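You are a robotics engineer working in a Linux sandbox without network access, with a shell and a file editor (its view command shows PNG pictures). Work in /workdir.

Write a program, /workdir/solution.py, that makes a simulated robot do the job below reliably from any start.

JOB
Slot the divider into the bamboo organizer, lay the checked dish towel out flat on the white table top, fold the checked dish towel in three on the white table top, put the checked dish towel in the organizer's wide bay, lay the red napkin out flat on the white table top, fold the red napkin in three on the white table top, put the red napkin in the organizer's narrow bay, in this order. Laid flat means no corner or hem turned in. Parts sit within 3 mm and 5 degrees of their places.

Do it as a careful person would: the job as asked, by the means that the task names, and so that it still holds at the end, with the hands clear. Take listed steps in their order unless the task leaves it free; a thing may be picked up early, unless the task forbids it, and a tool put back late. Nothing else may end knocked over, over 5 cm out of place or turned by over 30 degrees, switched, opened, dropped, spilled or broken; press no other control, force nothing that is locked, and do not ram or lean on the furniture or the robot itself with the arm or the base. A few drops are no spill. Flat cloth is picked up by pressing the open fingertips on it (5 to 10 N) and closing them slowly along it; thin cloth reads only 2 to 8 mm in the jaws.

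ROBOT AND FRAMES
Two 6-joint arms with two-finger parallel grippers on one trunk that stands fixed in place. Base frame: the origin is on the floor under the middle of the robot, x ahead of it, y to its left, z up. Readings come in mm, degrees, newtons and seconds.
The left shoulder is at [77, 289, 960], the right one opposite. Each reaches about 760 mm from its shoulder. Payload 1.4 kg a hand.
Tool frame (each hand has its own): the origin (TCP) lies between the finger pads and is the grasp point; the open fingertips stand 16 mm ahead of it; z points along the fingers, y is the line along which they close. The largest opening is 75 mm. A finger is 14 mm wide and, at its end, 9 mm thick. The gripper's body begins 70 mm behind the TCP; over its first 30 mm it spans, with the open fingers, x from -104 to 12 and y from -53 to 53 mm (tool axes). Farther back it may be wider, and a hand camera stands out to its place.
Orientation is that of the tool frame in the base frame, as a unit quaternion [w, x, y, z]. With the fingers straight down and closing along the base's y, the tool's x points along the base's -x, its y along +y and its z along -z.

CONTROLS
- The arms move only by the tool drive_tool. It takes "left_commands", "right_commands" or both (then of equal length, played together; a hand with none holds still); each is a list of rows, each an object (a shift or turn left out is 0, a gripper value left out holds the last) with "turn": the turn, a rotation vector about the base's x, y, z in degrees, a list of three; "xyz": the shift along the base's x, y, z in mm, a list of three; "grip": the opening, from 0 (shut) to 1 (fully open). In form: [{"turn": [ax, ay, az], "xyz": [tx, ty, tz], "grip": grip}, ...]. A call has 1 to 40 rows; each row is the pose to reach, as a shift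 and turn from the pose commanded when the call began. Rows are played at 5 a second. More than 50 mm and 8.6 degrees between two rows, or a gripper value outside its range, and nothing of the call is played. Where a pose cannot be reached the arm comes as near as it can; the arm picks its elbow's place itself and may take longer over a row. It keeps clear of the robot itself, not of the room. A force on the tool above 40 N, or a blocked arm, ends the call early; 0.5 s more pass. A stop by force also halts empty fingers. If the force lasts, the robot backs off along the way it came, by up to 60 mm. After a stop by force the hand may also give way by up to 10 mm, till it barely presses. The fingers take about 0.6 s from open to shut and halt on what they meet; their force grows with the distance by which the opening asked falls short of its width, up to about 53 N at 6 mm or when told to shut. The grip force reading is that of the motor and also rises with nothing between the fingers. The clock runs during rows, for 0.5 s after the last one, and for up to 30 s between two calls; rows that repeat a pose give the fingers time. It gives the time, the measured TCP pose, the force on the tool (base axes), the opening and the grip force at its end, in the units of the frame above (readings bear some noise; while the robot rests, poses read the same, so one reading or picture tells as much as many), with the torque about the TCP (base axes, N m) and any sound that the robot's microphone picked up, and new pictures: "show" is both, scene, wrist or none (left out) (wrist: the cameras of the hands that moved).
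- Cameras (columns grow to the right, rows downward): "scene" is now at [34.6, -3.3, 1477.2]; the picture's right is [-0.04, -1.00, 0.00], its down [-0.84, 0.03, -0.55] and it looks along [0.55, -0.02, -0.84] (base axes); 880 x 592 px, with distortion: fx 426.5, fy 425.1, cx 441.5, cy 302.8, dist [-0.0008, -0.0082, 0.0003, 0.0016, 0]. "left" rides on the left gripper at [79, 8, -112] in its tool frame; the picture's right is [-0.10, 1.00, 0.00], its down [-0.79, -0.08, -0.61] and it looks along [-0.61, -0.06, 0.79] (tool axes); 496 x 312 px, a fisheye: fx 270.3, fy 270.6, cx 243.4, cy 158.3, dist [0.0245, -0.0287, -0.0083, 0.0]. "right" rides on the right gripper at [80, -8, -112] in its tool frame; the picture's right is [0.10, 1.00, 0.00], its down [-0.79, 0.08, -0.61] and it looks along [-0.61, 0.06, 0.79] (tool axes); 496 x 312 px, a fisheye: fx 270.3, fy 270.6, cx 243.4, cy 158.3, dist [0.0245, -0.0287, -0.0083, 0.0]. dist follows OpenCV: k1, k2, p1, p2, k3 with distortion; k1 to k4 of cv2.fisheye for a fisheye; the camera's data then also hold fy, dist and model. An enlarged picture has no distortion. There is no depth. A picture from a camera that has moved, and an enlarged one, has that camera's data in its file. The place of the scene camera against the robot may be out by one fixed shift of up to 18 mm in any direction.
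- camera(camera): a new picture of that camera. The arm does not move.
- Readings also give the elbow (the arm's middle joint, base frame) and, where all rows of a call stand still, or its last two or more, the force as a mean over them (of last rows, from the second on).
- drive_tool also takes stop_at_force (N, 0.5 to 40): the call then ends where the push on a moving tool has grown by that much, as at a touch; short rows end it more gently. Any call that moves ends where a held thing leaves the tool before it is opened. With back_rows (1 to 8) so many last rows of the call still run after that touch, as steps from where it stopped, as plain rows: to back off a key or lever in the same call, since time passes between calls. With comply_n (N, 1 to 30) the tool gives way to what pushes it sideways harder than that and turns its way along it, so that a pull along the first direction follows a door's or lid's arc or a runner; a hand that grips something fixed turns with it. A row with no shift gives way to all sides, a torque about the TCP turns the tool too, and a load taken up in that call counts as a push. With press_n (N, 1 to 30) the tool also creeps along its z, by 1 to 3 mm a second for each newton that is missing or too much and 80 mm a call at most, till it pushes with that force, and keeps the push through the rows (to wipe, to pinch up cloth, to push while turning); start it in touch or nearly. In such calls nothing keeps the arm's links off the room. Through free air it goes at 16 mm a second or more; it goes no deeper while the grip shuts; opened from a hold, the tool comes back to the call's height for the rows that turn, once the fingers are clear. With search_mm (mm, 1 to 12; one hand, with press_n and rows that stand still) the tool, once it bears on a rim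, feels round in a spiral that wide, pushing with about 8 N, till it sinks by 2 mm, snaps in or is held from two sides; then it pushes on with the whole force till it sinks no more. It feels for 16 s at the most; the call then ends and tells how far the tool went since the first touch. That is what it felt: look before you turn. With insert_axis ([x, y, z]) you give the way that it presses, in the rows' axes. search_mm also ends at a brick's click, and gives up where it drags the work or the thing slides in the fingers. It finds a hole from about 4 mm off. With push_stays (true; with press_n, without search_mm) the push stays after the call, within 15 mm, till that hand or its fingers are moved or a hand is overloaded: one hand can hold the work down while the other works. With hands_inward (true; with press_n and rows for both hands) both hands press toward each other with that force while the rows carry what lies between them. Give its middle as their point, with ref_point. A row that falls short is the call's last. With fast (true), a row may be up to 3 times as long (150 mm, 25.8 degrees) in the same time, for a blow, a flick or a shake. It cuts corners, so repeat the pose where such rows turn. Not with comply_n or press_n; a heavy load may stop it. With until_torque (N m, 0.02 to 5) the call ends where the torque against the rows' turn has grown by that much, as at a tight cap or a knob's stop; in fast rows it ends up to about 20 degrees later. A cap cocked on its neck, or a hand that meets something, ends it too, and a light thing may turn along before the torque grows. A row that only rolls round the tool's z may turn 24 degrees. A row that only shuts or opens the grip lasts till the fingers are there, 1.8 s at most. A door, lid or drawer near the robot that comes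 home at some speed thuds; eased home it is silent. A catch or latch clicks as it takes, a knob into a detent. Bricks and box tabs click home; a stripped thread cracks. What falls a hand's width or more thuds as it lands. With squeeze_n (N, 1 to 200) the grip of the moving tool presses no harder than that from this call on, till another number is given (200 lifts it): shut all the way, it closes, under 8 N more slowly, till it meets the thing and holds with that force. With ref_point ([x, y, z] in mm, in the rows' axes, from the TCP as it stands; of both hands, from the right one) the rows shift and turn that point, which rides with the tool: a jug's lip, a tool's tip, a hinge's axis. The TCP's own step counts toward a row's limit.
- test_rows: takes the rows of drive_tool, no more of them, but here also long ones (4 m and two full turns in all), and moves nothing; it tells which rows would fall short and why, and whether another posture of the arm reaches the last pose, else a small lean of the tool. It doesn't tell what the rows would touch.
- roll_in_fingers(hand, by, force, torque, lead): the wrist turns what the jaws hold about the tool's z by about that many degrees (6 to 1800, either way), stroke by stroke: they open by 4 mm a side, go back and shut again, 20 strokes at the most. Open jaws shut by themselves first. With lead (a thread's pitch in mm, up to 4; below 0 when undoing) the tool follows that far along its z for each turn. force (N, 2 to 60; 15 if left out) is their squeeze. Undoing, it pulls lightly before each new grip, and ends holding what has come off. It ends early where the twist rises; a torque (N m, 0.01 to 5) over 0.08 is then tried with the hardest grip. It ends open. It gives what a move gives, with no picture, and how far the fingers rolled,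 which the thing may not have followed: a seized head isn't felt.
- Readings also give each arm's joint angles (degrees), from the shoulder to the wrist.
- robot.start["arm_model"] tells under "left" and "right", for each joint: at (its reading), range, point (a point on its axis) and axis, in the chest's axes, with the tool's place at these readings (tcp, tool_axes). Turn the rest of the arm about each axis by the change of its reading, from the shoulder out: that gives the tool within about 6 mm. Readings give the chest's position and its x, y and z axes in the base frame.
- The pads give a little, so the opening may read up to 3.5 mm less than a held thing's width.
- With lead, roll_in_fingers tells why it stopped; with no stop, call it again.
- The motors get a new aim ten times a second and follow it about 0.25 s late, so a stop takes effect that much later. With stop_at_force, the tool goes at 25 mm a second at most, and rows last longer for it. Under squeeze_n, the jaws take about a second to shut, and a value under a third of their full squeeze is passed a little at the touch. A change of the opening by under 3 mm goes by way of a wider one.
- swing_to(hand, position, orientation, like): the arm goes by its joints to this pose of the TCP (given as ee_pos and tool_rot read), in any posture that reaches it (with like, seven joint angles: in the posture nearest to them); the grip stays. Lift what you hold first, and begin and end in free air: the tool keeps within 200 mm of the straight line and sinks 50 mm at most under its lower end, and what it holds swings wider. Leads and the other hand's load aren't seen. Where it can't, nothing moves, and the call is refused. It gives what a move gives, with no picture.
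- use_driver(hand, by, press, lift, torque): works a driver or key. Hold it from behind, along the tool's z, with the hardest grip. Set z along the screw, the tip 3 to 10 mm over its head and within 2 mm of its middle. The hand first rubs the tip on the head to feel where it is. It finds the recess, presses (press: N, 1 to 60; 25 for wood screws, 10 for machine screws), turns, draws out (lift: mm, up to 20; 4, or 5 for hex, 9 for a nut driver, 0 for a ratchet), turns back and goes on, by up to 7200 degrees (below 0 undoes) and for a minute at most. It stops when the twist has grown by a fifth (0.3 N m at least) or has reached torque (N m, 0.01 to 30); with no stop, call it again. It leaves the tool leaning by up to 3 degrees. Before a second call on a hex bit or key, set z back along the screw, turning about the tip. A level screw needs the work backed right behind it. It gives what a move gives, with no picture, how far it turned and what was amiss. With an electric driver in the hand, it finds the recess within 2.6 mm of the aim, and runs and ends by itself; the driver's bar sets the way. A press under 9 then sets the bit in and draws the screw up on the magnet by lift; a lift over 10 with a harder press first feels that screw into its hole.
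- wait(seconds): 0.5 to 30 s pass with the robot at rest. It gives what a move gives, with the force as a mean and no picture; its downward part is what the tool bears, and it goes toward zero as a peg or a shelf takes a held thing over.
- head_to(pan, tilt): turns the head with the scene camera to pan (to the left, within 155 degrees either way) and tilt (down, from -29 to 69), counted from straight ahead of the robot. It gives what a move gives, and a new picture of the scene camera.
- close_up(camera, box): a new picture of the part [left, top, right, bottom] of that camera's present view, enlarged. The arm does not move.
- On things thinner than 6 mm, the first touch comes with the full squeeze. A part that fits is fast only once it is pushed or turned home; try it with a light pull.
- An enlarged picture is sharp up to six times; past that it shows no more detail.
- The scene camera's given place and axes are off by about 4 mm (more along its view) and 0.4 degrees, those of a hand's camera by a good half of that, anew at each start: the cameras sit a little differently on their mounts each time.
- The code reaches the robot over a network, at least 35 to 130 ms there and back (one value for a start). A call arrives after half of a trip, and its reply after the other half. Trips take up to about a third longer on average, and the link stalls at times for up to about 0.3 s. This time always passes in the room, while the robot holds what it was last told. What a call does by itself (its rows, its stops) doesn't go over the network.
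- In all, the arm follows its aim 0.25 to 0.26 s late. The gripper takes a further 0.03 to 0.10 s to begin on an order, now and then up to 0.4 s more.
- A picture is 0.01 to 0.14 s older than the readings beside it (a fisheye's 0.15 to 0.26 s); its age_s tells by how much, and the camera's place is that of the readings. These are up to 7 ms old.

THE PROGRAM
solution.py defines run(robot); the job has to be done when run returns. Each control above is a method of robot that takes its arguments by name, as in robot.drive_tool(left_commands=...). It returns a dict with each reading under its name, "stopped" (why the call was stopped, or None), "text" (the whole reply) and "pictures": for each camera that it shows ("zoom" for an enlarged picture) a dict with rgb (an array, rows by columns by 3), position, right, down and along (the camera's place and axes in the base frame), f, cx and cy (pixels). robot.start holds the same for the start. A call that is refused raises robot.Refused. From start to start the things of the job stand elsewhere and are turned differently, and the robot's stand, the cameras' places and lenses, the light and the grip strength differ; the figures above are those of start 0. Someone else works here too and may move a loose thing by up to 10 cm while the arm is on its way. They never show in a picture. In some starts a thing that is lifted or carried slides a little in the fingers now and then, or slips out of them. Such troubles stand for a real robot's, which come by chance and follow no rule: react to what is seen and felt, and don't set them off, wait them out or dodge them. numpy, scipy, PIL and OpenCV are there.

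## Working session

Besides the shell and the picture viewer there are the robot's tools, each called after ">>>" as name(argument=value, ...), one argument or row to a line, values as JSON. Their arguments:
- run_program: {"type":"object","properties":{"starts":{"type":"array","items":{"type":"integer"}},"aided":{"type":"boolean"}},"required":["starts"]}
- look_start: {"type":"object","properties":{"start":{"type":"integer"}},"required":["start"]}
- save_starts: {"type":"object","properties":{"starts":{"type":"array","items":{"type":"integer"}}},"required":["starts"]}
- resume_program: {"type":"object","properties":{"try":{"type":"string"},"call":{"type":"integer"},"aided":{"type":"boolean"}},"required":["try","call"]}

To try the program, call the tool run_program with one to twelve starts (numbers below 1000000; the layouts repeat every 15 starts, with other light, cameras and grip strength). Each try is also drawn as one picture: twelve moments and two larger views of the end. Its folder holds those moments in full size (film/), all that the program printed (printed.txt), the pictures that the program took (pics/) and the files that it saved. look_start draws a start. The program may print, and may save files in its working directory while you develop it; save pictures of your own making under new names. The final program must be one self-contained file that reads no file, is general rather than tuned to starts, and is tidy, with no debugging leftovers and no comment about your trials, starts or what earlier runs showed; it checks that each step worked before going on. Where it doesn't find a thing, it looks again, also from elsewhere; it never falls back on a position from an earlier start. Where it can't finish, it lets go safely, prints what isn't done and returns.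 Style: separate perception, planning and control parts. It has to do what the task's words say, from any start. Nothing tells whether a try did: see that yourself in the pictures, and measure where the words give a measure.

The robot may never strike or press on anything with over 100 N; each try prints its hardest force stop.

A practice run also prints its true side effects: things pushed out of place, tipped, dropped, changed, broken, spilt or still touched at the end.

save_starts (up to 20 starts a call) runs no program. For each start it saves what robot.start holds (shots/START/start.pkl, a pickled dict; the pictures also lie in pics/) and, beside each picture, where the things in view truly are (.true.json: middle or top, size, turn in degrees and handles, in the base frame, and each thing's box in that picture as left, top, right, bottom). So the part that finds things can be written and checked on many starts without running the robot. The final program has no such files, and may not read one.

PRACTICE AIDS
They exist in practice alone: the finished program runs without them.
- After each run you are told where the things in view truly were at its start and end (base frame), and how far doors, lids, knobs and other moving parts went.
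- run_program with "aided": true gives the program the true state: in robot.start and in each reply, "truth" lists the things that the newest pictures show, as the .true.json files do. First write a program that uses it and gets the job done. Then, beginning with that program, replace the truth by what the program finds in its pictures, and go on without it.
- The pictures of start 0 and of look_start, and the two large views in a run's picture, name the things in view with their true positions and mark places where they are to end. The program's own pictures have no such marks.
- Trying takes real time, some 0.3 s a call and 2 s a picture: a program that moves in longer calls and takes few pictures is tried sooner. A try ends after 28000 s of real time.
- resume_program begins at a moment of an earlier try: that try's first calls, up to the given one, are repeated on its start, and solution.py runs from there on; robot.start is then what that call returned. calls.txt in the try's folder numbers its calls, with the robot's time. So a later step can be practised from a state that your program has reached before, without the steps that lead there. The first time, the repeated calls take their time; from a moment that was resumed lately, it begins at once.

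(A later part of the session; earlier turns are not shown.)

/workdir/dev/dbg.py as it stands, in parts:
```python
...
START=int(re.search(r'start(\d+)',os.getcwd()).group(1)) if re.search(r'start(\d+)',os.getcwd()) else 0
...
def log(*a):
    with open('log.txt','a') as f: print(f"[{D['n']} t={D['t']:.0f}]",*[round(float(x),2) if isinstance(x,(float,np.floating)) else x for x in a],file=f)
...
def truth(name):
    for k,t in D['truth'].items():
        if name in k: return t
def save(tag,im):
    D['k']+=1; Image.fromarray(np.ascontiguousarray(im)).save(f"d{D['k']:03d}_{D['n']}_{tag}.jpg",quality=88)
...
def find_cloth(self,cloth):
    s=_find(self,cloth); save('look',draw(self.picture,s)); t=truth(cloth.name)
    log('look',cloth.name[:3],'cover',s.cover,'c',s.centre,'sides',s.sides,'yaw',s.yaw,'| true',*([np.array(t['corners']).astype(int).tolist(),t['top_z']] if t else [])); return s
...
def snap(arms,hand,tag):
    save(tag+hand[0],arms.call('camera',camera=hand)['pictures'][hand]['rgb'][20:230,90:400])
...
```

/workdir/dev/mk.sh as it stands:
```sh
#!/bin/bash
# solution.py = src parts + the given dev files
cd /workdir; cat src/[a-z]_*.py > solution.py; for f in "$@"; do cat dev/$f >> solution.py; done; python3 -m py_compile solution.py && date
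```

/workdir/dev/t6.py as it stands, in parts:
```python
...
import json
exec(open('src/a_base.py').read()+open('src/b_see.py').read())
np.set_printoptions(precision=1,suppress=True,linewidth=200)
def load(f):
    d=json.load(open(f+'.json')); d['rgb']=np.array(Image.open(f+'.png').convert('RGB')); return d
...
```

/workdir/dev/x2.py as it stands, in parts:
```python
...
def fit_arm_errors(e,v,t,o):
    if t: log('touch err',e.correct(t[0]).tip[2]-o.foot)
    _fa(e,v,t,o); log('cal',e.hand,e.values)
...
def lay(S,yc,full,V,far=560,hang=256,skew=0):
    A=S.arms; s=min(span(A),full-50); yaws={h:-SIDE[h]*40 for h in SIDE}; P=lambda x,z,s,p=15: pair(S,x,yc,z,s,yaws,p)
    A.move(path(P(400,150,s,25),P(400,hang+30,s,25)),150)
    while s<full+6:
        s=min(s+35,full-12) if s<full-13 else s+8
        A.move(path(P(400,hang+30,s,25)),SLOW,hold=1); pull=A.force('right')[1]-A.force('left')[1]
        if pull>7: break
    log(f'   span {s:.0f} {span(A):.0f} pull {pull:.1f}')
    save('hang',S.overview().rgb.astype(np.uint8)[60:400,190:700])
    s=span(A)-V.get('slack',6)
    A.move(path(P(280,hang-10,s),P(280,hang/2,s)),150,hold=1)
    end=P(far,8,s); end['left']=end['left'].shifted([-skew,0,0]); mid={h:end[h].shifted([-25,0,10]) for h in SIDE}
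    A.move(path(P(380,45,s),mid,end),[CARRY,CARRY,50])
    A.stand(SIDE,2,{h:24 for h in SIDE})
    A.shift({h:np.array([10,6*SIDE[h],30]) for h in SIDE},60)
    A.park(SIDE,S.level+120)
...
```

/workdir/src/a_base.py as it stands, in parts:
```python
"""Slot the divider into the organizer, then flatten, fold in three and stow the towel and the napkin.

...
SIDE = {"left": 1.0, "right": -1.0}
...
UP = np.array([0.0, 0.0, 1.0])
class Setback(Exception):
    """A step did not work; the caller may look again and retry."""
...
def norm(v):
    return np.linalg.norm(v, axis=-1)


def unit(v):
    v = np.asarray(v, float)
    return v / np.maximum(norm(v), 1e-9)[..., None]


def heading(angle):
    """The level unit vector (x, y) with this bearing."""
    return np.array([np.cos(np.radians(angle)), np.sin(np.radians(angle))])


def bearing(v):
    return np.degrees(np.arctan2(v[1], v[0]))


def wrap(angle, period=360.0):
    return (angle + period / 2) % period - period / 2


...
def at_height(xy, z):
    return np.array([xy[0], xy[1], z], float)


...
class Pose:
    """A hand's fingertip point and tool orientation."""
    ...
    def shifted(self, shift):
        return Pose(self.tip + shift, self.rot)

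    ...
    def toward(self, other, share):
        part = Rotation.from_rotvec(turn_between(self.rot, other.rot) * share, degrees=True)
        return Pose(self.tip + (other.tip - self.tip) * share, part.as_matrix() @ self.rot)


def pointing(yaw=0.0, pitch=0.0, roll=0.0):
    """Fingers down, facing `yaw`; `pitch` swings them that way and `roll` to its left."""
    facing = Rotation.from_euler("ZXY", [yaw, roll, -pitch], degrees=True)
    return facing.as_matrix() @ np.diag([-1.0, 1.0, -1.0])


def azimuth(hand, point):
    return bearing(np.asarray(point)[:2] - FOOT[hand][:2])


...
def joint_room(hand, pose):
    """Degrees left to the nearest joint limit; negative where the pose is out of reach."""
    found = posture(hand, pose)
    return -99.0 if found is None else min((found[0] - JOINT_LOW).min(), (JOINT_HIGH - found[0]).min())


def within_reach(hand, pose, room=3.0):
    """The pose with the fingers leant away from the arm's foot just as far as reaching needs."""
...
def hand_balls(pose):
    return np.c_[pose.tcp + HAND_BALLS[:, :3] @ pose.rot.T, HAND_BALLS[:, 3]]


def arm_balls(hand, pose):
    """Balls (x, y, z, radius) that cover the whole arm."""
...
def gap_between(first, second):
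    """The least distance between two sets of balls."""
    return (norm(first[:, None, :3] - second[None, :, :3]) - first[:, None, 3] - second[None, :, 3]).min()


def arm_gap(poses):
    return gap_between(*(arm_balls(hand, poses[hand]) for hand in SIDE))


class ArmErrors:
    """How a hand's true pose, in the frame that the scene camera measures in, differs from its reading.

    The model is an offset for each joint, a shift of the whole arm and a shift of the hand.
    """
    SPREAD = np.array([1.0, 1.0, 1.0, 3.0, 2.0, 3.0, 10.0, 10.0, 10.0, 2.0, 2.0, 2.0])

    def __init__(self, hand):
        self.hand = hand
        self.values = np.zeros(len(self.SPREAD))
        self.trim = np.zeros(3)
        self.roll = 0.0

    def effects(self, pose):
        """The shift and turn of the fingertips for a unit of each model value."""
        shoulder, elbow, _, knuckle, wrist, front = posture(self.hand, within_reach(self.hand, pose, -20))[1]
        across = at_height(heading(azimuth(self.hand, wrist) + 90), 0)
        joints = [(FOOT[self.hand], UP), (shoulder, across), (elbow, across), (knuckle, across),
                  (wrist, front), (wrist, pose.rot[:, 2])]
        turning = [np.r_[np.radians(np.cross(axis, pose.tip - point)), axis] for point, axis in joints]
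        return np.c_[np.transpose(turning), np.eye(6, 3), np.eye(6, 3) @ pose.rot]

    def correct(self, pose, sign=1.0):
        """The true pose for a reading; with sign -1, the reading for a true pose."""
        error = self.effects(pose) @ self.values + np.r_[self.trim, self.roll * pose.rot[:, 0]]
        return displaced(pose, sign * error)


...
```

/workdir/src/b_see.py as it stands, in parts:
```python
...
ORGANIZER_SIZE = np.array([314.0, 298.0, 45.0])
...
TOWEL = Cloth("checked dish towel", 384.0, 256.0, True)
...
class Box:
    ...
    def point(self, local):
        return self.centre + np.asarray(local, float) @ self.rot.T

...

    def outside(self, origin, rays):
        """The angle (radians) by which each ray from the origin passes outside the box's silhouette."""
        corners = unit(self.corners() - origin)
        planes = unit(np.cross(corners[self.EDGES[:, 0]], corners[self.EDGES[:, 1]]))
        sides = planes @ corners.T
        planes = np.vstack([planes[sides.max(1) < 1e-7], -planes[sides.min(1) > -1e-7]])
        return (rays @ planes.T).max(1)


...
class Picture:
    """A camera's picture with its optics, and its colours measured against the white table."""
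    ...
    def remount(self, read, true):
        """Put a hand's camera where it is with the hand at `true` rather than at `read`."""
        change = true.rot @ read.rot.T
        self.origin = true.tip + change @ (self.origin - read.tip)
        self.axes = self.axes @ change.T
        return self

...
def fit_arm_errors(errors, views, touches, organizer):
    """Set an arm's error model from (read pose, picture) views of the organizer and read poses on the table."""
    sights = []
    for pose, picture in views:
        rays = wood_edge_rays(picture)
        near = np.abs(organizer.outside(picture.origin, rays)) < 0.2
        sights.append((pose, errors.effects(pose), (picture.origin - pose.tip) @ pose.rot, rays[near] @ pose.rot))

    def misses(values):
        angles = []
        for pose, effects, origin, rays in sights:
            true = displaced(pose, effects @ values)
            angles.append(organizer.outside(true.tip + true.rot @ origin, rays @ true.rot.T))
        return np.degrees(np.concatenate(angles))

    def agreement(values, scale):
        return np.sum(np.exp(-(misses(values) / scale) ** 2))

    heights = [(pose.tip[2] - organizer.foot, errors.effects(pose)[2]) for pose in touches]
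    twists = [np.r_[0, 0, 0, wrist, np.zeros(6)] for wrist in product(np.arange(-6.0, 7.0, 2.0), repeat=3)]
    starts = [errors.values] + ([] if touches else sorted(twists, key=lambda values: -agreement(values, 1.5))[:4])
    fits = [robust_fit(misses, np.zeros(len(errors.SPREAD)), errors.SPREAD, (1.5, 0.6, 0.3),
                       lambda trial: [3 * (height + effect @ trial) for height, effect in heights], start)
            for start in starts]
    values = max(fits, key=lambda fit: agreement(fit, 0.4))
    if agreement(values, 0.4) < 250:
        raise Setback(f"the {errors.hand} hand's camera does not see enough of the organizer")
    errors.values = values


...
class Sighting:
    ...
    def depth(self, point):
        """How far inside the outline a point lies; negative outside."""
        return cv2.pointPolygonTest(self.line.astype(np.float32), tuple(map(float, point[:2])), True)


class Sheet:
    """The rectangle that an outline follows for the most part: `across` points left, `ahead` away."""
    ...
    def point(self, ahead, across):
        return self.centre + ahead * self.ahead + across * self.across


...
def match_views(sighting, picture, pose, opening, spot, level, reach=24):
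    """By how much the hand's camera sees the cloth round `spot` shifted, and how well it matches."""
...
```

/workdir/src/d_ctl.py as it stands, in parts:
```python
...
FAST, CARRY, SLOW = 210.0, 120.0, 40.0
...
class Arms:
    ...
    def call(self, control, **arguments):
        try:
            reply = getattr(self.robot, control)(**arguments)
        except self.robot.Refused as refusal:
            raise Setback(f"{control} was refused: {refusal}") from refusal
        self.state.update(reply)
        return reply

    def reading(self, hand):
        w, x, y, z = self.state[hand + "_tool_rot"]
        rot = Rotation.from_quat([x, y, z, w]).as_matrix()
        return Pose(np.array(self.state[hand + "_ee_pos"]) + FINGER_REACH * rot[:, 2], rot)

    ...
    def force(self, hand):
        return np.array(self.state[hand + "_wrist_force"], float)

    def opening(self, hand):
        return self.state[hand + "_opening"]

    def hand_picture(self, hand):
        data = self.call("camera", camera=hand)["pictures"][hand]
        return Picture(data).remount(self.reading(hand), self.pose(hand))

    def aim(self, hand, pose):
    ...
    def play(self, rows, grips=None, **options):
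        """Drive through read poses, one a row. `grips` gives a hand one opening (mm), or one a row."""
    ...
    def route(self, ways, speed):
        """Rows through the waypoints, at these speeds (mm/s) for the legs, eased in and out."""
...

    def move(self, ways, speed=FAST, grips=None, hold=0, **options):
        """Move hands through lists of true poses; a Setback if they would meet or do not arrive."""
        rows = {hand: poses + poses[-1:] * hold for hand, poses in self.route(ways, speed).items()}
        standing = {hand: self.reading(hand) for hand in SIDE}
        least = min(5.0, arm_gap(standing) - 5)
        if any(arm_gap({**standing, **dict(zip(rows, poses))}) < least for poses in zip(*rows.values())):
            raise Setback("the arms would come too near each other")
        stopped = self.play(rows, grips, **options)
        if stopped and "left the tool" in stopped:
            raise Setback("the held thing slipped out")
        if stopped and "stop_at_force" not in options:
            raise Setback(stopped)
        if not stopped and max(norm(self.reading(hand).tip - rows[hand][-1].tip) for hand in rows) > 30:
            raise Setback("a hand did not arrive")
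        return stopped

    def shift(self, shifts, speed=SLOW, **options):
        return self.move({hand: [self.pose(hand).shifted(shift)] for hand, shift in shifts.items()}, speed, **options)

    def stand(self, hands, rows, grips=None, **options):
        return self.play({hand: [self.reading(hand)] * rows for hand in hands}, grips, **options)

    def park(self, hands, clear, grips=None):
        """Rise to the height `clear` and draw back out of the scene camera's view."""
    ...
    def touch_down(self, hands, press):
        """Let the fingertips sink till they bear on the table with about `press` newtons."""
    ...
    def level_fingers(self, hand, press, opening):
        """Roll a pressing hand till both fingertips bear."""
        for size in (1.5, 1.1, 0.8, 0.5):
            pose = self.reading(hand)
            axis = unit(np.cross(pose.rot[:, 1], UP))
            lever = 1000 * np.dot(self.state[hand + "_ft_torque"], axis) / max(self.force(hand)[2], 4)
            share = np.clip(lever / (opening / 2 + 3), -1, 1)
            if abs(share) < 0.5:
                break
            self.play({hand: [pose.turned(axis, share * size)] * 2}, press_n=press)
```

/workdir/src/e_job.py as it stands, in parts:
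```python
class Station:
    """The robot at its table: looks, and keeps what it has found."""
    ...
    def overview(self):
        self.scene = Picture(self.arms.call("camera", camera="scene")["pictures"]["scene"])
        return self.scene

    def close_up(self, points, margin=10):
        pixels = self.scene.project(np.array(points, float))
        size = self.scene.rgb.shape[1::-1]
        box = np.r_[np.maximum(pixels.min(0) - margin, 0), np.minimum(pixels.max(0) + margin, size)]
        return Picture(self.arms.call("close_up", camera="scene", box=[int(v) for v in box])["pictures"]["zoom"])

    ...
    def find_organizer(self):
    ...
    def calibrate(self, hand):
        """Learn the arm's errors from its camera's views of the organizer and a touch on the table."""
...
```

```bash
cd /workdir; python3 - <<'EOF'
s=open('src/a_base.py').read()
s=s.replace("SPREAD = np.array([1.0, 1.0, 1.0, 3.0, 2.0, 3.0,","SPREAD = np.array([1.0, 1.0, 1.0, 3.0, 2.5, 4.0,")
open('src/a_base.py','w').write(s)
s=open('src/b_see.py').read()
s=s.replace("product(np.arange(-6.0, 7.0, 2.0), repeat=3)","product(np.arange(-7.5, 8.0, 2.5), repeat=3)")
s=s.replace('''    def outside(self, origin, rays):''','''    def distance(self, points):
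        return norm(np.maximum(np.abs((points - self.centre) @ self.rot) - self.size / 2, 0))

    def outside(self, origin, rays):''')
open('src/b_see.py','w').write(s)
s=open('src/d_ctl.py').read()
s=s.replace('''        data = self.call("camera", camera=hand)["pictures"][hand]
        return Picture(data).remount(self.reading(hand), self.pose(hand))
''','''        """A picture from the hand's camera, taken once the hand is at rest."""
        for _ in range(4):
            before = self.reading(hand)
            data = self.call("camera", camera=hand)["pictures"][hand]
            if norm(self.reading(hand).tip - before.tip) < 0.4:
                break
            self.call("wait", seconds=0.5)
        return Picture(data).remount(self.reading(hand), self.pose(hand))
''')
old=s[s.index("    def move(self"):s.index("        stopped = self.play(rows, grips, **options)")]
new='''    def keeps_apart(self, rows):
        standing = {hand: self.pose(hand) for hand in SIDE}
        least = min(3.0, arm_gap(standing) - 5)
        return all(arm_gap({**standing, **{h: self.errors[h].correct(pose) for h, pose in zip(rows, poses)}}) > least
                   for poses in zip(*rows.values()))

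    def move(self, ways, speed=FAST, grips=None, hold=0, **options):
        """Move hands through lists of true poses; a Setback if they would meet or do not arrive."""
        rows = {hand: poses + poses[-1:] * hold for hand, poses in self.route(ways, speed).items()}
        if not self.keeps_apart(rows):
            raise Setback("the arms would come too near each other")
'''
s=s.replace(old,new)
open('src/d_ctl.py','w').write(s)
EOF
cat > src/c_plan.py <<'EOF'


# ---------------------------------------------------------------------------------------------
# Planning
# ---------------------------------------------------------------------------------------------

CORNER_INSET, CORNER_WIDTH = 13.0, 38.0


@dataclass
class Pinch:
    """Open fingertips come down about `spot`; the outer one then scoops the edge along `inward`."""
    hand: str
    spot: np.ndarray
    inward: np.ndarray
    yaw: float
    pitch: float
    width: float = CORNER_WIDTH
    thickness: float = 0.0
    cost: float = 0.0

    def pose(self, height, roll=0.0):
        """The hand over the spot; a positive roll lowers the inner fingertip."""
        return Pose(at_height(self.spot, height), pointing(self.yaw, self.pitch, -roll * np.sign(
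            heading(self.yaw + 90) @ self.inward)))

    def fingertips(self, level):
        return np.array([at_height(self.spot + way * (self.width / 2 + 5) * self.inward, level) for way in (-1, 1)])


def pinch_options(hand, spot, inward, level, obstacles, least_pitch=0.0, slant=45.0, **shape):
    """The ways in which a hand can pinch at a spot, the easiest first."""
    options = []
    for skew, side in product(np.arange(-slant, slant + 1, 15.0), (-90, 90)):
        axis = bearing(inward) + skew
        for pitch in np.arange(least_pitch, 38.5, 6.0):
            pinch = Pinch(hand, np.asarray(spot, float), heading(axis), wrap(axis + side), pitch, **shape)
            pose = pinch.pose(level)
            if min(joint_room(hand, pose), joint_room(hand, pinch.pose(level + 25))) < 6:
                continue
            balls = np.vstack([hand_balls(pose)[1:], np.c_[pinch.fingertips(level), [9, 9]],
                               np.c_[pinch.fingertips(level + 42), [20, 20]]])
            room = min([(box.distance(balls[:, :3]) - balls[:, 3]).min() for box in obstacles], default=99)
            if room > 3:
                twist = wrap(pinch.yaw - azimuth(hand, spot))
                pinch.cost = (skew / 40) ** 2 + (pitch / 35) ** 2 + (twist / 100) ** 4 + max(15 - room, 0) / 8
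                options.append(pinch)
    return sorted(options, key=lambda pinch: pinch.cost)


def best_pair(options, level):
    """One pinch for each hand, such that the arms keep well apart; gives the cost and the pinches."""
    balls = {hand: [arm_balls(hand, pinch.pose(level + 10)) for pinch in options[hand]] for hand in SIDE}
    best = np.inf, None
    for (left, left_balls), (right, right_balls) in product(*(zip(options[hand], balls[hand]) for hand in SIDE)):
        if left.cost + right.cost < best[0]:
            gap = gap_between(left_balls, right_balls)
            cost = left.cost + right.cost + (max(45 - gap, 0) / 18) ** 2
            if gap > 18 and cost < best[0]:
                best = cost, {"left": left, "right": right}
    return best


def fold_ways(held, crease, inward, level, landing, near_hand, rise=0.7):
    """Arcs that carry the held corners over the crease to their mirror places, `landing` above the table."""
    ways = {}
    for hand, pose in held.items():
        reach = (crease - pose.tip[:2]) @ inward
        goal = pose.tip[:2] + 2 * reach * inward
        facing = azimuth(hand, goal) + (0 if hand == near_hand else wrap(-40 * SIDE[hand] - azimuth(hand, goal)))
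        ways[hand] = []
        for angle in np.linspace(0, np.pi, 9)[1:]:
            share = (1 - np.cos(angle)) / 2
            place = at_height(pose.tip[:2] + share * (goal - pose.tip[:2]),
                              level + 8 + rise * reach * np.sin(angle) + (landing - 8) * angle / np.pi)
            end = Pose(place, pointing(facing, 36 + 14 * np.sin(angle) if hand == near_hand else 10))
            ways[hand].append(Pose(place, pose.toward(end, min(1.0, 2 * angle / np.pi)).rot))
    return ways
EOF
cat > dev/x3.py <<'EOF'
_fa=fit_arm_errors
def fit_arm_errors(e,v,t,o):
    if t: log('touch err',e.correct(t[0]).tip[2]-o.foot)
    _fa(e,v,t,o); log('cal',e.hand,e.values)
def approach(S,G,entry=95):
    A=S.arms; hover={h:g.pose(S.level+22+g.thickness) for h,g in G.items()}; grips={h:g.width for h,g in G.items()}
    if all(norm(A.pose(h).tip[:2]-g.spot)<40 for h,g in G.items()): return A.move({h:[hover[h]] for h in G},CARRY,grips=grips,hold=3)
    for high in (entry,50):
      for out in (0,90):
        W={}
        for h,g in G.items():
            top=hover[h].shifted(-hover[h].rot[:,2]*(high-22)/hover[h].rot[2,2]*-1)
            side=at_height(heading(azimuth(h,g.spot)+90*SIDE[h])*out,25 if out else 0)
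            W[h]=[top.shifted(side),top,hover[h]]
        if A.keeps_apart(A.route(W,FAST)):
            log('approach',high,out); return A.move(W,[FAST,CARRY,CARRY],grips=grips,hold=1)
    raise Setback('no way in')
def pinch(S,seen,G,press=7,anchor=1.0,lift=10,roll=0.0):
    A=S.arms; at=lambda h,z: G[h].pose(S.level+z,roll)
    for h in G: A.errors[h].trim[:2]=0
    approach(S,G); M={}
    for h,g in G.items():
        M[h]=match_views(seen,A.hand_picture(h),A.pose(h),A.opening(h),g.spot,S.level+1+g.thickness)
        if M[h][1]>0.7: A.errors[h].trim[:2]-=M[h][0]
    A.move({h:[at(h,10+G[h].thickness),at(h,4+G[h].thickness/2)] for h in G},[60,SLOW]); A.touch_down(G,press); info={}
    for h,g in G.items():
        z=A.pose(h).tip[2]-S.level-1-6*np.sin(np.radians(g.pitch))
        lever=1000*np.dot(A.state[h+'_ft_torque'],unit(np.cross(at_height(g.inward,0),UP)))/max(A.force(h)[2],4)
        info[h]=('shift',M[h][0],'like',M[h][1],'z',z,'lever',round(lever),'F',A.force(h)[2],'err',A.pose(h).tip[:2]-g.spot)
        if not g.thickness: A.errors[h].trim[2]-=0.6*np.clip(z,-4,4)
    ks=np.array([0.8,0.6,0.4,0.2,0,0]); rows={}
    for h,g in G.items():
        p=A.reading(h); ax=at_height(g.inward,0); rows[h]=[p.shifted(ax*anchor*g.width/2*(1-k)+ax*0.3*i) for i,k in enumerate(ks)]
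    A.play(rows,{h:G[h].width*ks for h in G},press_n=press,insert_axis=[0,0,-1])
    if any(A.opening(h)>4 for h in G): A.stand(G,2,{h:0 for h in G})
    o={h:A.opening(h) for h in G}
    try: A.shift({h:UP*lift for h in G},30)
    except Setback as e: log('  ',e)
    for h,g in G.items(): log('pinch',h,g.spot.round(),round(g.yaw),g.pitch,'roll',roll,*info[h],'open',o[h],A.opening(h))
    return {h:A.opening(h)>0.45 for h in G}
def grasp(S,seen,G,**kw):
    for roll in (0,1.5,-1.5,3):
        ok=pinch(S,seen,G,roll=roll,**kw); G={h:v for h,v in G.items() if not ok[h]}
        if not G: return
    raise Setback('pinch')
def setup(robot):
    S=Station(robot); A=S.arms
    A.park(SIDE,0,grips={h:0 for h in SIDE}); A.call('head_to',pan=0,tilt=56); S.find_organizer(); log('org',S.organizer.centre,S.organizer.yaw,S.level)
    for h in SIDE: S.calibrate(h)
    S.off=S.organizer.centre[:2]-[485,-322]; keep(S)
    return S
def keep(S): pickle.dump({k:v for k,v in vars(S).items() if k not in('arms','scene','picture','organizer')}|dict(org=vars(S.organizer),err={h:vars(e) for h,e in S.arms.errors.items()}),open('state.pkl','wb'))
def restore(robot,f):
    S=Station(robot); d=pickle.load(open(f,'rb')); S.organizer=Box(**d.pop('org'))
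    for h,e in d.pop('err').items(): vars(S.arms.errors[h]).update(e)
    vars(S).update(d); return S
def pair(S,x,y,z,span,yaws,pitch):
    return {h:Pose(np.array([x+S.off[0],y+S.off[1]+SIDE[h]*span/2,S.level+z]),pointing(yaws[h],pitch)) for h in SIDE}
def path(*W): return {h:[w[h] for w in W] for h in W[0]}
def span(A): return norm(A.pose('left').tip-A.pose('right').tip)
def lay(S,yc,full,V,far=560,hang=256,skew=0):
    A=S.arms; s=min(span(A),full-50); yaws={h:-SIDE[h]*40 for h in SIDE}; P=lambda x,z,s,p=15: pair(S,x,yc,z,s,yaws,p)
    A.move(path(P(400,150,s,25),P(400,hang+30,s,25)),150)
    while s<full+6:
        s=min(s+35,full-12) if s<full-13 else s+8
        A.move(path(P(400,hang+30,s,25)),SLOW,hold=1); pull=A.force('right')[1]-A.force('left')[1]
        if pull>7: break
    log(f'   span {s:.0f} {span(A):.0f} pull {pull:.1f}')
    save('hang',S.overview().rgb.astype(np.uint8)[60:400,190:700])
    s=span(A)-V.get('slack',6)
    A.move(path(P(280,hang-10,s),P(280,hang/2,s)),150,hold=1)
    end=P(far,8,s); end['left']=end['left'].shifted([-skew,0,0]); mid={h:end[h].shifted([-25,0,10]) for h in SIDE}
    A.move(path(P(380,45,s),mid,end),[CARRY,CARRY,50])
    A.stand(SIDE,2,{h:24 for h in SIDE}); sw=V.get('lsw',0)
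    if sw: A.move({h:[A.pose(h).shifted([sw*.7,sw*.7*SIDE[h],0]),A.pose(h).shifted([sw*.7+5,(sw*.7+5)*SIDE[h],30])] for h in SIDE},60)
    else: A.shift({h:np.array([10,6*SIDE[h],30]) for h in SIDE},60)
    A.park(SIDE,S.level+120)
def grab_pair(S,seen,targets):
    C={h:min(seen.corners,key=lambda c:norm(c.point-targets[h])) for h in SIDE}
    cost,G=best_pair({h:pinch_options(h,c.point-c.outward*13,-c.outward,S.level,[S.organizer]) for h,c in C.items()},S.level)
    log('cost',cost,'gap',arm_gap({h:g.pose(S.level) for h,g in G.items()}))
    grasp(S,seen,G)
def zoom(S,tag,lo=(300,-150),hi=(620,280)):
    S.overview(); save(tag,S.close_up([[x+S.off[0],y+S.off[1],S.level] for x in (lo[0],hi[0]) for y in (lo[1],hi[1])]).rgb.astype(np.uint8)[::2,::2])
def fold(S,seen,side,flap,V,landing):
    A=S.arms; sh=Sheet(seen.line); log('sheet',sh.centre-S.off,sh.yaw,sh.depth,sh.span); inward=-side*sh.across
    near='right' if side>0 else 'left'; O={}
    for h in SIDE:
        e=-1 if h==near else 1; p=sh.point(e*sh.depth/2,side*sh.span/2); d=unit(inward-e*sh.ahead)
        c=min(seen.corners,key=lambda c:norm(c.point-p))
        if norm(c.point-p)<15 and c.flaw<3: p=c.point
        for _ in range(20):
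            if seen.depth(p+d*13)>7: break
            p=p+d
        O[h]=pinch_options(h,p+d*13,d,S.level,[S.organizer],least_pitch=32 if h==near else 0)
    cost,G=best_pair(O,S.level); log('cost',cost,'gap',arm_gap({h:g.pose(S.level) for h,g in G.items()}))
    grasp(S,seen,G)
    crease=sh.point(0,side*(sh.span/2-flap(sh)))
    W=fold_ways({h:A.pose(h) for h in SIDE},crease,inward,S.level,landing,near,V.get('h',0.7))
    A.move(W,90); zoom(S,'end')
    A.stand(SIDE,2,{h:24 for h in SIDE}); sw=V.get('sw',10)
    A.move({h:[A.pose(h).shifted(at_height(inward*sw,2)),A.pose(h).shifted(at_height(inward*(sw+8),35))] for h in SIDE},60)
    A.move({h:[A.pose(h).shifted(at_height(heading(azimuth(h,A.pose(h).tip)+90*SIDE[h])*60,25)-A.pose(h).rot[:,2]*50)] for h in SIDE},CARRY)
    A.park(SIDE,S.level+120)
def stow(S,seen,V,bay_y=-260):
    A=S.arms; sh=Sheet(seen.line); log('sheet',sh.centre-S.off,sh.yaw,sh.depth,sh.span); h='right'; ins=V.get('tin',14); w=V.get('tw',50)
    spot=sh.point(-sh.depth/2+ins,0); g=pinch_options(h,spot,sh.ahead,S.level,[],slant=0,width=w,thickness=8)[0]; yaw=g.yaw; an=V.get('ta',1)
    grasp(S,seen,{h:g},press=V.get('tp',8),anchor=an); snap(A,h,'stack')
    p=A.pose(h).tip; L=sh.depth-ins-w/2+10; T2=V.get('T')==2; Y=-90 if T2 else 90; P=lambda x,y,z: Pose(np.array([x+S.off[0],y+S.off[1],S.level+z]),pointing(Y))
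    A.move({h:[Pose(p+at_height(sh.ahead*40,L*0.45),pointing(yaw)),Pose(p+at_height(sh.ahead*140,L+85)-[0,50,0],pointing(90))]},100,hold=2); zoom(S,'hung',(450,-200),(800,200))
    if T2:
        A.move({h:[Pose(P(400,-120,L+85).tip,pointing(0)),P(295,bay_y,L+85),P(295,bay_y,L*0.6+45)]},100,hold=3); zoom(S,'over',(300,-480),(700,-150))
        A.move({h:[P(400,bay_y,80),P(350+L,bay_y,22),P(356+L,bay_y,14)]},80); zoom(S,'in',(320,-480),(680,-160))
    else:
        A.move({h:[P(600,bay_y,L+85)]},100,hold=5); zoom(S,'over',(450,-480),(900,-150))
        x1=370+L; W=[P(600,bay_y,L+22),P(585,bay_y,L)]+[P(x1-L*t-6,bay_y,14+L*(1-t)*k) for t,k in ((0.5,1.05),(0.85,1.05))]+[P(370,bay_y,14)]
        A.move({h:W},70); zoom(S,'in',(320,-480),(680,-160))
    A.stand([h],2,{h:22}); A.shift({h:np.array([0,0,70])},60); A.park([h],S.level+120); zoom(S,'done',(320,-480),(680,-160)); log(truth('towel'))
@guarded
def run(robot):
    V={1:dict(),2:dict(h=0.45,T=2,lsw=15),3:dict(h=1.0,sw=25,tin=25,tw=70),7:dict(sw=25,T=2,tin=25,tw=70,lsw=25),11:dict(h=0.45,sw=0,tin=6,tw=40,lsw=15),12:dict(h=0.85,sw=0,tin=40,tw=70,ta=0),13:dict(h=0.6,sw=18,tin=20,tw=60,ta=0,lsw=25),14:dict(h=0.85,sw=15,T=2,tin=6,tw=40)}[START%15]; log(V)
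    S=setup(robot); A=S.arms
    seen=S.find_cloth(TOWEL); grab_pair(S,seen,{'right':S.off+[403,-46],'left':S.off+[371,108]}); lay(S,55,364,V,skew=20); seen=S.find_cloth(TOWEL)
    sh=Sheet(seen.line); log('sheet',sh.centre-S.off,sh.yaw,sh.depth,sh.span)
    if sh.depth<245 or sh.span<370:
        grab_pair(S,seen,{'right':S.off+[320,-130],'left':S.off+[320,250]}); lay(S,60,366,V); seen=S.find_cloth(TOWEL)
    fold(S,seen,1,lambda sh:126,V,14); seen=S.find_cloth(TOWEL)
    fold(S,seen,-1,lambda sh:sh.span/2,V,22); seen=S.find_cloth(TOWEL)
    stow(S,seen,V)
EOF
cat > dev/t9.py <<'EOF'
import sys; sys.path.insert(0,'dev')
from t6 import *
exec(open('src/c_plan.py').read())
O=Box.standing([485,-322],740,0,ORGANIZER_SIZE); Z=740
def show(c,G): print(round(c,2),{h:(round(g.yaw),g.pitch,round(g.cost,2)) for h,g in G.items()},round(arm_gap({h:g.pose(Z) for h,g in G.items()})))
t=time.time()
show(*best_pair({'right':pinch_options('right',[414,-38],unit([1,0.75]),Z,[O]),'left':pinch_options('left',[384,107],unit([1,-.05]),Z,[O])},Z)); print(time.time()-t)
for side,y,cr in ((1,250,124),(-1,-130,-3)):
    near='right' if side>0 else 'left'; inw=np.array([0,-side]); Op={}
    for h in SIDE:
        e=-1 if h==near else 1; d=unit(inw-e*np.array([1,0])); Op[h]=pinch_options(h,np.array([440+e*128,y])+13*d,d,Z,[O],least_pitch=32 if h==near else 0)
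    c,G=best_pair(Op,Z); show(c,G)
    W=fold_ways({h:g.pose(Z+10).shifted(at_height(g.inward*19,0)) for h,g in G.items()},np.array([440,cr]),inw,Z,15,near)
    for l,r in zip(W['left'],W['right']):
        P={'left':within_reach('left',l),'right':within_reach('right',r)}; print(l.tip,r.tip,round(arm_gap(P)),[round(joint_room(h,P[h])) for h in P],[round((lambda b:(b[:,2]-b[:,3])[1:].min()-Z)(hand_balls(P[h]))) for h in P])
EOF
python3 dev/t9.py; dev/mk.sh dbg.py x3.py
```

```text
1.57 {'left': (-93, np.float64(30.0), np.float64(0.88)), 'right': (-23, np.float64(0.0), np.float64(0.69))} 47
0.24519729614257812
1.13 {'left': (-45, np.float64(18.0), np.float64(0.29)), 'right': (45, np.float64(32.0), np.float64(0.84))} 49
[545.4 219.5 776.6] [334.6 219.5 776.6] 45 [40, 36] [53, 49]
[545.4 197.1 800.9] [334.6 197.1 800.9] 35 [32, 53] [77, 71]
[545.4 163.6 817.5] [334.6 163.6 817.5] 39 [23, 71] [94, 85]
[545.4 124.  823.9] [334.6 124.  823.9] 52 [3, 59] [101, 83]
[545.4  84.4 819.2] [334.6  84.4 819.2] 72 [3, 51] [96, 81]
[545.4  50.9 804.4] [334.6  50.9 804.4] 82 [7, 46] [81, 72]
[545.4  28.5 781.8] [334.6  28.5 781.8] 75 [7, 46] [58, 51]
[545.4  20.6 755. ] [334.6  20.6 755. ] 64 [7, 49] [31, 27]
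1.1 {'left': (-45, np.float64(32.0), np.float64(0.84)), 'right': (45, np.float64(18.0), np.float64(0.27))} 66
[334.6 -99.4 776.8] [545.4 -99.4 776.8] 58 [71, 26] [49, 53]
[334.6 -76.8 801.4] [545.4 -76.8 801.4] 44 [61, 9] [72, 78]
[334.6 -42.9 818.1] [545.4 -42.9 818.1] 75 [48, 9] [86, 94]
[334.6  -3.  824.6] [545.4  -3.  824.6] 99 [35, 7] [83, 100]
[334.6  36.9 819.9] [545.4  36.9 819.9] 105 [28, 7] [81, 94]
[334.6  70.8 804.9] [545.4  70.8 804.9] 102 [25, 11] [72, 78]
[334.6  93.4 782.1] [545.4  93.4 782.1] 89 [25, 6] [51, 55]
[334.6 101.4 755. ] [545.4 101.4 755. ] 71 [28, 3] [27, 28]
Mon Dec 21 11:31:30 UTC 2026
```

>>> run_program(
  starts=[1,2,3,7,11,12,13,14],
  aided=true,
)

```text
start 1: the program ran to its end; ended at 80 s after 54 calls; force stops 0; side effects: check towel is still touched; picture: runs/014_start1/film.png
truly, at the start (base frame, mm): bamboo divider middle [677.0, 41.0, 772.0], turned -92.0 degrees; checked dish towel middle [470.0, 49.0, 759.0]; white table top top [635.0, -22.0, 740.0], turned 90.0 degrees; organizer's wide bay top [485.0, -261.0, 744.0], turned 0.0 degrees; red napkin middle [466.0, 353.0, 762.0]; organizer's narrow bay top [485.0, -407.0, 744.0], turned 0.0 degrees; bamboo organizer middle [485.0, -322.0, 762.0], turned 0.0 degrees
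truly, at the end (base frame, mm): bamboo divider middle [677.0, 41.0, 772.0], turned -92.0 degrees; checked dish towel middle [472.0, 56.0, 755.0]; white table top top [635.0, -22.0, 740.0], turned 90.0 degrees; red napkin middle [466.0, 353.0, 762.0]; organizer's narrow bay top [485.0, -407.0, 744.0], turned 0.0 degrees; slotted rest middle [677.0, 41.0, 751.0], turned -92.0 degrees; bamboo organizer middle [485.0, -322.0, 762.0], turned 0.0 degrees
EXC

start 2: the program ran to its end; ended at 15 s after 13 calls; force stops 0; side effects: none; picture: runs/014_start2/film.png
truly, at the start (base frame, mm): bamboo divider middle [674.0, 7.0, 772.0], turned -107.0 degrees; checked dish towel middle [470.0, 49.0, 759.0]; white table top top [635.0, -22.0, 740.0], turned 90.0 degrees; organizer's wide bay top [485.0, -261.0, 744.0], turned 0.0 degrees; red napkin middle [466.0, 353.0, 762.0]; organizer's narrow bay top [485.0, -407.0, 744.0], turned 0.0 degrees; bamboo organizer middle [485.0, -322.0, 762.0], turned 0.0 degrees; slotted rest middle [674.0, 7.0, 751.0], turned -107.0 degrees
truly, at the end (base frame, mm): bamboo divider middle [674.0, 7.0, 772.0], turned -107.0 degrees; checked dish towel middle [470.0, 49.0, 759.0]; white table top top [635.0, -22.0, 740.0], turned 90.0 degrees; organizer's wide bay top [485.0, -261.0, 744.0], turned 0.0 degrees; organizer's narrow bay top [485.0, -407.0, 744.0], turned 0.0 degrees; bamboo organizer middle [485.0, -322.0, 762.0], turned 0.0 degrees; slotted rest middle [674.0, 7.0, 751.0], turned -107.0 degrees
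EXC

start 3: the program ran to its end; ended at 64 s after 43 calls; force stops 0; side effects: check towel is still touched; picture: runs/014_start3/film.png
truly, at the start (base frame, mm): bamboo divider middle [653.0, 1.0, 772.0], turned -86.0 degrees; checked dish towel middle [470.0, 49.0, 759.0]; white table top top [635.0, -22.0, 740.0], turned 90.0 degrees; organizer's wide bay top [485.0, -261.0, 744.0], turned 0.0 degrees; red napkin middle [466.0, 353.0, 762.0]; organizer's narrow bay top [485.0, -407.0, 744.0], turned 0.0 degrees; bamboo organizer middle [485.0, -322.0, 762.0], turned 0.0 degrees; slotted rest middle [653.0, 1.0, 751.0], turned -86.0 degrees
truly, at the end (base frame, mm): bamboo divider middle [653.0, 1.0, 772.0], turned -86.0 degrees; checked dish towel middle [472.0, 49.0, 756.0]; white table top top [635.0, -22.0, 740.0], turned 90.0 degrees; red napkin middle [466.0, 353.0, 762.0]; organizer's narrow bay top [485.0, -407.0, 744.0], turned 0.0 degrees; slotted rest middle [653.0, 1.0, 751.0], turned -86.0 degrees; bamboo organizer middle [485.0, -322.0, 762.0], turned 0.0 degrees
EXC

start 7: the program ran to its end; ended at 66 s after 42 calls; force stops 0; side effects: check towel is still touched; picture: runs/014_start7/film.png
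truly, at the start (base frame, mm): bamboo divider middle [704.0, -12.0, 772.0], turned -117.0 degrees; checked dish towel middle [470.0, 49.0, 759.0]; white table top top [635.0, -22.0, 740.0], turned 90.0 degrees; organizer's wide bay top [485.0, -261.0, 744.0], turned 0.0 degrees; red napkin middle [466.0, 353.0, 762.0]; organizer's narrow bay top [485.0, -407.0, 744.0], turned 0.0 degrees; bamboo organizer middle [485.0, -322.0, 762.0], turned 0.0 degrees; slotted rest middle [704.0, -12.0, 751.0], turned -117.0 degrees
truly, at the end (base frame, mm): bamboo divider middle [704.0, -12.0, 772.0], turned -117.0 degrees; checked dish towel middle [469.0, 49.0, 755.0]; white table top top [635.0, -22.0, 740.0], turned 90.0 degrees; red napkin middle [466.0, 353.0, 762.0]; organizer's narrow bay top [485.0, -407.0, 744.0], turned 0.0 degrees; slotted rest middle [704.0, -12.0, 751.0], turned -117.0 degrees; bamboo organizer middle [485.0, -322.0, 762.0], turned 0.0 degrees
EXC

start 11: the program ran to its end; ended at 88 s after 61 calls; force stops 0; side effects: check towel is still touched; picture: runs/014_start11/film.png
truly, at the start (base frame, mm): bamboo divider middle [722.0, -64.0, 772.0], turned -88.0 degrees; checked dish towel middle [470.0, 49.0, 759.0]; white table top top [635.0, -22.0, 740.0], turned 90.0 degrees; organizer's wide bay top [485.0, -261.0, 744.0], turned 0.0 degrees; red napkin middle [466.0, 353.0, 762.0]; organizer's narrow bay top [485.0, -407.0, 744.0], turned 0.0 degrees; bamboo organizer middle [485.0, -322.0, 762.0], turned 0.0 degrees
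truly, at the end (base frame, mm): bamboo divider middle [722.0, -64.0, 772.0], turned -88.0 degrees; checked dish towel middle [479.0, 58.0, 756.0]; white table top top [635.0, -22.0, 740.0], turned 90.0 degrees; red napkin middle [466.0, 353.0, 762.0]; organizer's narrow bay top [485.0, -407.0, 744.0], turned 0.0 degrees; slotted rest middle [722.0, -64.0, 751.0], turned -88.0 degrees; bamboo organizer middle [485.0, -322.0, 762.0], turned 0.0 degrees
EXC

start 12: the program ran to its end; ended at 64 s after 42 calls; force stops 0; side effects: check towel is still touched; picture: runs/014_start12/film.png
truly, at the start (base frame, mm): bamboo divider middle [657.0, -8.0, 772.0], turned -93.0 degrees; checked dish towel middle [470.0, 49.0, 759.0]; white table top top [635.0, -22.0, 740.0], turned 90.0 degrees; organizer's wide bay top [485.0, -261.0, 744.0], turned 0.0 degrees; red napkin middle [466.0, 353.0, 762.0]; organizer's narrow bay top [485.0, -407.0, 744.0], turned 0.0 degrees; bamboo organizer middle [485.0, -322.0, 762.0], turned 0.0 degrees; slotted rest middle [657.0, -8.0, 751.0], turned -93.0 degrees
truly, at the end (base frame, mm): bamboo divider middle [657.0, -8.0, 772.0], turned -93.0 degrees; checked dish towel middle [473.0, 49.0, 754.0]; white table top top [635.0, -22.0, 740.0], turned 90.0 degrees; red napkin middle [466.0, 353.0, 762.0]; organizer's narrow bay top [485.0, -407.0, 744.0], turned 0.0 degrees; slotted rest middle [657.0, -8.0, 751.0], turned -93.0 degrees; bamboo organizer middle [485.0, -322.0, 762.0], turned 0.0 degrees
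EXC

start 13: the program ran to its end; ended at 77 s after 54 calls; force stops 0; side effects: check towel is still touched; picture: runs/014_start13/film.png
truly, at the start (base frame, mm): bamboo divider middle [693.0, 1.0, 772.0], turned -64.0 degrees; checked dish towel middle [470.0, 49.0, 759.0]; white table top top [635.0, -22.0, 740.0], turned 90.0 degrees; organizer's wide bay top [485.0, -261.0, 744.0], turned 0.0 degrees; red napkin middle [466.0, 353.0, 762.0]; organizer's narrow bay top [485.0, -407.0, 744.0], turned 0.0 degrees; bamboo organizer middle [485.0, -322.0, 762.0], turned 0.0 degrees
truly, at the end (base frame, mm): bamboo divider middle [693.0, 1.0, 772.0], turned -64.0 degrees; checked dish towel middle [474.0, 56.0, 754.0]; white table top top [635.0, -22.0, 740.0], turned 90.0 degrees; red napkin middle [466.0, 353.0, 762.0]; organizer's narrow bay top [485.0, -407.0, 744.0], turned 0.0 degrees; slotted rest middle [693.0, 1.0, 751.0], turned -64.0 degrees; bamboo organizer middle [485.0, -322.0, 762.0], turned 0.0 degrees
EXC

start 14: the program ran to its end; ended at 70 s after 45 calls; force stops 0; side effects: check towel is still touched; picture: runs/014_start14/film.png
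truly, at the start (base frame, mm): bamboo divider middle [673.0, -45.0, 772.0], turned -90.0 degrees; checked dish towel middle [470.0, 49.0, 759.0]; white table top top [635.0, -22.0, 740.0], turned 90.0 degrees; organizer's wide bay top [485.0, -261.0, 744.0], turned 0.0 degrees; red napkin middle [466.0, 353.0, 762.0]; organizer's narrow bay top [485.0, -407.0, 744.0], turned 0.0 degrees; bamboo organizer middle [485.0, -322.0, 762.0], turned 0.0 degrees
truly, at the end (base frame, mm): bamboo divider middle [673.0, -45.0, 772.0], turned -90.0 degrees; checked dish towel middle [475.0, 48.0, 754.0]; white table top top [635.0, -22.0, 740.0], turned 90.0 degrees; red napkin middle [466.0, 353.0, 762.0]; organizer's narrow bay top [485.0, -407.0, 744.0], turned 0.0 degrees; slotted rest middle [673.0, -45.0, 751.0], turned -90.0 degrees; bamboo organizer middle [485.0, -322.0, 762.0], turned 0.0 degrees
EXC
```

```bash
cd /workdir; for k in 1 2 3 7 11 12 13 14; do echo "== $k"; grep -vE '^\s+(File|~|try|\^)|^    [a-zA-Z~]' runs/014_start$k/log.txt | grep -vE 'cal |touch err|org|look' | cut -c1-200; done; python3 - <<'EOF'
from PIL import Image
import glob
S=Image.new('RGB',(496*4,312*2))
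for j,k in enumerate((3,12)):
    fs=sorted(glob.glob(f'/workdir/runs/014_start{k}/pics/*left.png'))[-1:]+sorted(glob.glob(f'/workdir/runs/014_start{k}/pics/*right.png'))[-1:]+sorted(glob.glob(f'/workdir/runs/014_start{k}/film/*'))[-2:]
    for i,f in enumerate(fs): S.paste(Image.open(f).resize((496,312)),(i*496,j*312))
S.save('/workdir/dev/s.png')
EOF
```

```text
== 1
[0 t=0] {}
[35 t=52] cost 1.64 gap 38.42
[35 t=52] approach 95 0
[42 t=64] pinch left [384. 101.] -82 30.0 roll 0 shift [4. 1.] like 0.68 z 0.23 lever 11 F 7.7 err [ 3.9 -1.5] open 1.8 1.8
[42 t=64] pinch right [414. -44.] -26 0.0 roll 0 shift [6. 5.] like 0.86 z 3.94 lever 15 F 7.3 err [0.6 0.8] open 0.0 0.0
[48 t=72] pinch right [414. -44.] -26 0.0 roll 1.5 shift [10. 15.] like 0.86 z 2.14 lever 22 F 8.8 err [1.5 0.3] open 0.0 0.0
[54 t=80] pinch right [414. -44.] -26 0.0 roll -1.5 shift [ 8. 20.] like 0.86 z -0.68 lever 13 F 8.0 err [ 1.  -0.4] open 1.8 1.8
[54 t=80] Traceback (most recent call last):
<run_path>.Setback: the arms would come too near each other

[54 t=80] end real 120.16
== 2
[0 t=0] {'h': 0.45, 'T': 2, 'lsw': 15}
[13 t=15] Traceback (most recent call last):
    _fa(e,v,t,o); log('cal',e.hand,e.values)

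[13 t=15] end real 36.6
== 3
[0 t=0] {'h': 1.0, 'sw': 25, 'tin': 25, 'tw': 70}
[36 t=52] cost 1.6 gap 40.0
[36 t=52] approach 95 0
[43 t=64] pinch left [385. 119.] -80 30.0 roll 0 shift [4. 1.] like 0.68 z -1.76 lever 16 F 7.5 err [ 4.6 -1.8] open 1.8 1.8
[43 t=64] pinch right [414. -26.] -25 0.0 roll 0 shift [4. 5.] like 0.88 z 2.01 lever 20 F 6.5 err [0.3 1.7] open 1.8 2.2
[43 t=64] Traceback (most recent call last):
<run_path>.Setback: the arms would come too near each other

[43 t=64] end real 89.65
== 7
[0 t=0] {'sw': 25, 'T': 2, 'tin': 25, 'tw': 70, 'lsw': 25}
[35 t=53] cost 1.83 gap 46.21
[35 t=53] approach 95 0
[42 t=66] pinch left [394. 104.] -78 36.0 roll 0 shift [-1.  0.] like 0.64 z -0.74 lever 13 F 8.3 err [ 5.9 -3.1] open 2.2 2.2
[42 t=66] pinch right [426. -40.] -27 0.0 roll 0 shift [3. 5.] like 0.91 z 0.54 lever 12 F 7.8 err [-1.5 -0.4] open 1.6 1.6
[42 t=66] Traceback (most recent call last):
<run_path>.Setback: the arms would come too near each other

[42 t=66] end real 97.63
== 11
[0 t=0] {'h': 0.45, 'sw': 0, 'tin': 6, 'tw': 40, 'lsw': 15}
[36 t=52] cost 1.58 gap 41.37
[36 t=52] approach 95 0
[43 t=65] pinch left [384. 110.] -83 30.0 roll 0 shift [-19. -24.] like 0.58 z 3.58 lever 4 F 9.0 err [ 6.9 -5.2] open 2.8 2.8
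[43 t=65] pinch right [411. -37.] -27 0.0 roll 0 shift [0. 7.] like 0.79 z 3.44 lever 13 F 8.7 err [ 0.2 -0.3] open 0.1 0.1
[49 t=72] pinch right [411. -37.] -27 0.0 roll 1.5 shift [3. 3.] like 0.7 z 0.01 lever 16 F 9.0 err [0.2 1.5] open 0.1 0.1
[55 t=80] pinch right [411. -37.] -27 0.0 roll -1.5 shift [10. 14.] like 0.79 z -1.08 lever -11 F 9.9 err [ 1.1 -0.2] open 0.0 0.0
[61 t=88] pinch right [411. -37.] -27 0.0 roll 3 shift [11. 22.] like 0.81 z 1.84 lever 20 F 7.8 err [2.2 0.7] open 0.1 0.1
[61 t=88] Traceback (most recent call last):
<run_path>.Setback: pinch

[61 t=88] end real 130.47
== 12
[0 t=0] {'h': 0.85, 'sw': 0, 'tin': 40, 'tw': 70, 'ta': 0}
[35 t=51] cost 1.75 gap 36.57
[35 t=51] approach 95 0
[42 t=64] pinch left [392. 108.] -82 30.0 roll 0 shift [ 0. -2.] like 0.62 z -0.29 lever 18 F 8.1 err [ 3.4 -1.8] open 2.0 2.0
[42 t=64] pinch right [422. -37.] -28 0.0 roll 0 shift [1. 4.] like 0.86 z 1.89 lever 22 F 8.6 err [1.  0.6] open 1.9 1.9
[42 t=64] Traceback (most recent call last):
<run_path>.Setback: the arms would come too near each other

[42 t=64] end real 90.7
== 13
[0 t=0] {'h': 0.6, 'sw': 18, 'tin': 20, 'tw': 60, 'ta': 0, 'lsw': 25}
[35 t=50] cost 1.61 gap 40.79
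[35 t=50] approach 95 0
[42 t=62] pinch left [376. 111.] -84 30.0 roll 0 shift [3. 0.] like 0.64 z -1.48 lever 15 F 9.9 err [ 4.4 -3.5] open 2.4 2.4
[42 t=62] pinch right [404. -36.] -27 0.0 roll 0 shift [1. 3.] like 0.88 z 1.78 lever 21 F 8.6 err [0.1 1.7] open 0.0 0.0
[48 t=69] pinch right [404. -36.] -27 0.0 roll 1.5 shift [ 6. 15.] like 0.86 z 0.7 lever 24 F 9.5 err [ 0.7 -1.6] open 0.0 0.0
[54 t=77] pinch right [404. -36.] -27 0.0 roll -1.5 shift [ 6. 18.] like 0.83 z -0.77 lever 21 F 7.2 err [-0.4 -0.2] open 2.1 2.0
[54 t=77] Traceback (most recent call last):
<run_path>.Setback: the arms would come too near each other

[54 t=77] end real 124.2
== 14
[0 t=0] {'h': 0.85, 'sw': 15, 'T': 2, 'tin': 6, 'tw': 40}
[37 t=56] cost 1.69 gap 38.82
[37 t=56] approach 95 0
[45 t=70] pinch left [383. 126.] -83 30.0 roll 0 shift [-12. -19.] like 0.57 z -1.41 lever 15 F 9.6 err [ 4.9 -2.6] open 4.8 2.0
[45 t=70] pinch right [412. -19.] -27 0.0 roll 0 shift [3. 0.] like 0.9 z 0.19 lever 24 F 7.7 err [-3.5  1.7] open 1.8 1.8
[45 t=70] Traceback (most recent call last):
<run_path>.Setback: the arms would come too near each other

[45 t=70] end real 106.61
```

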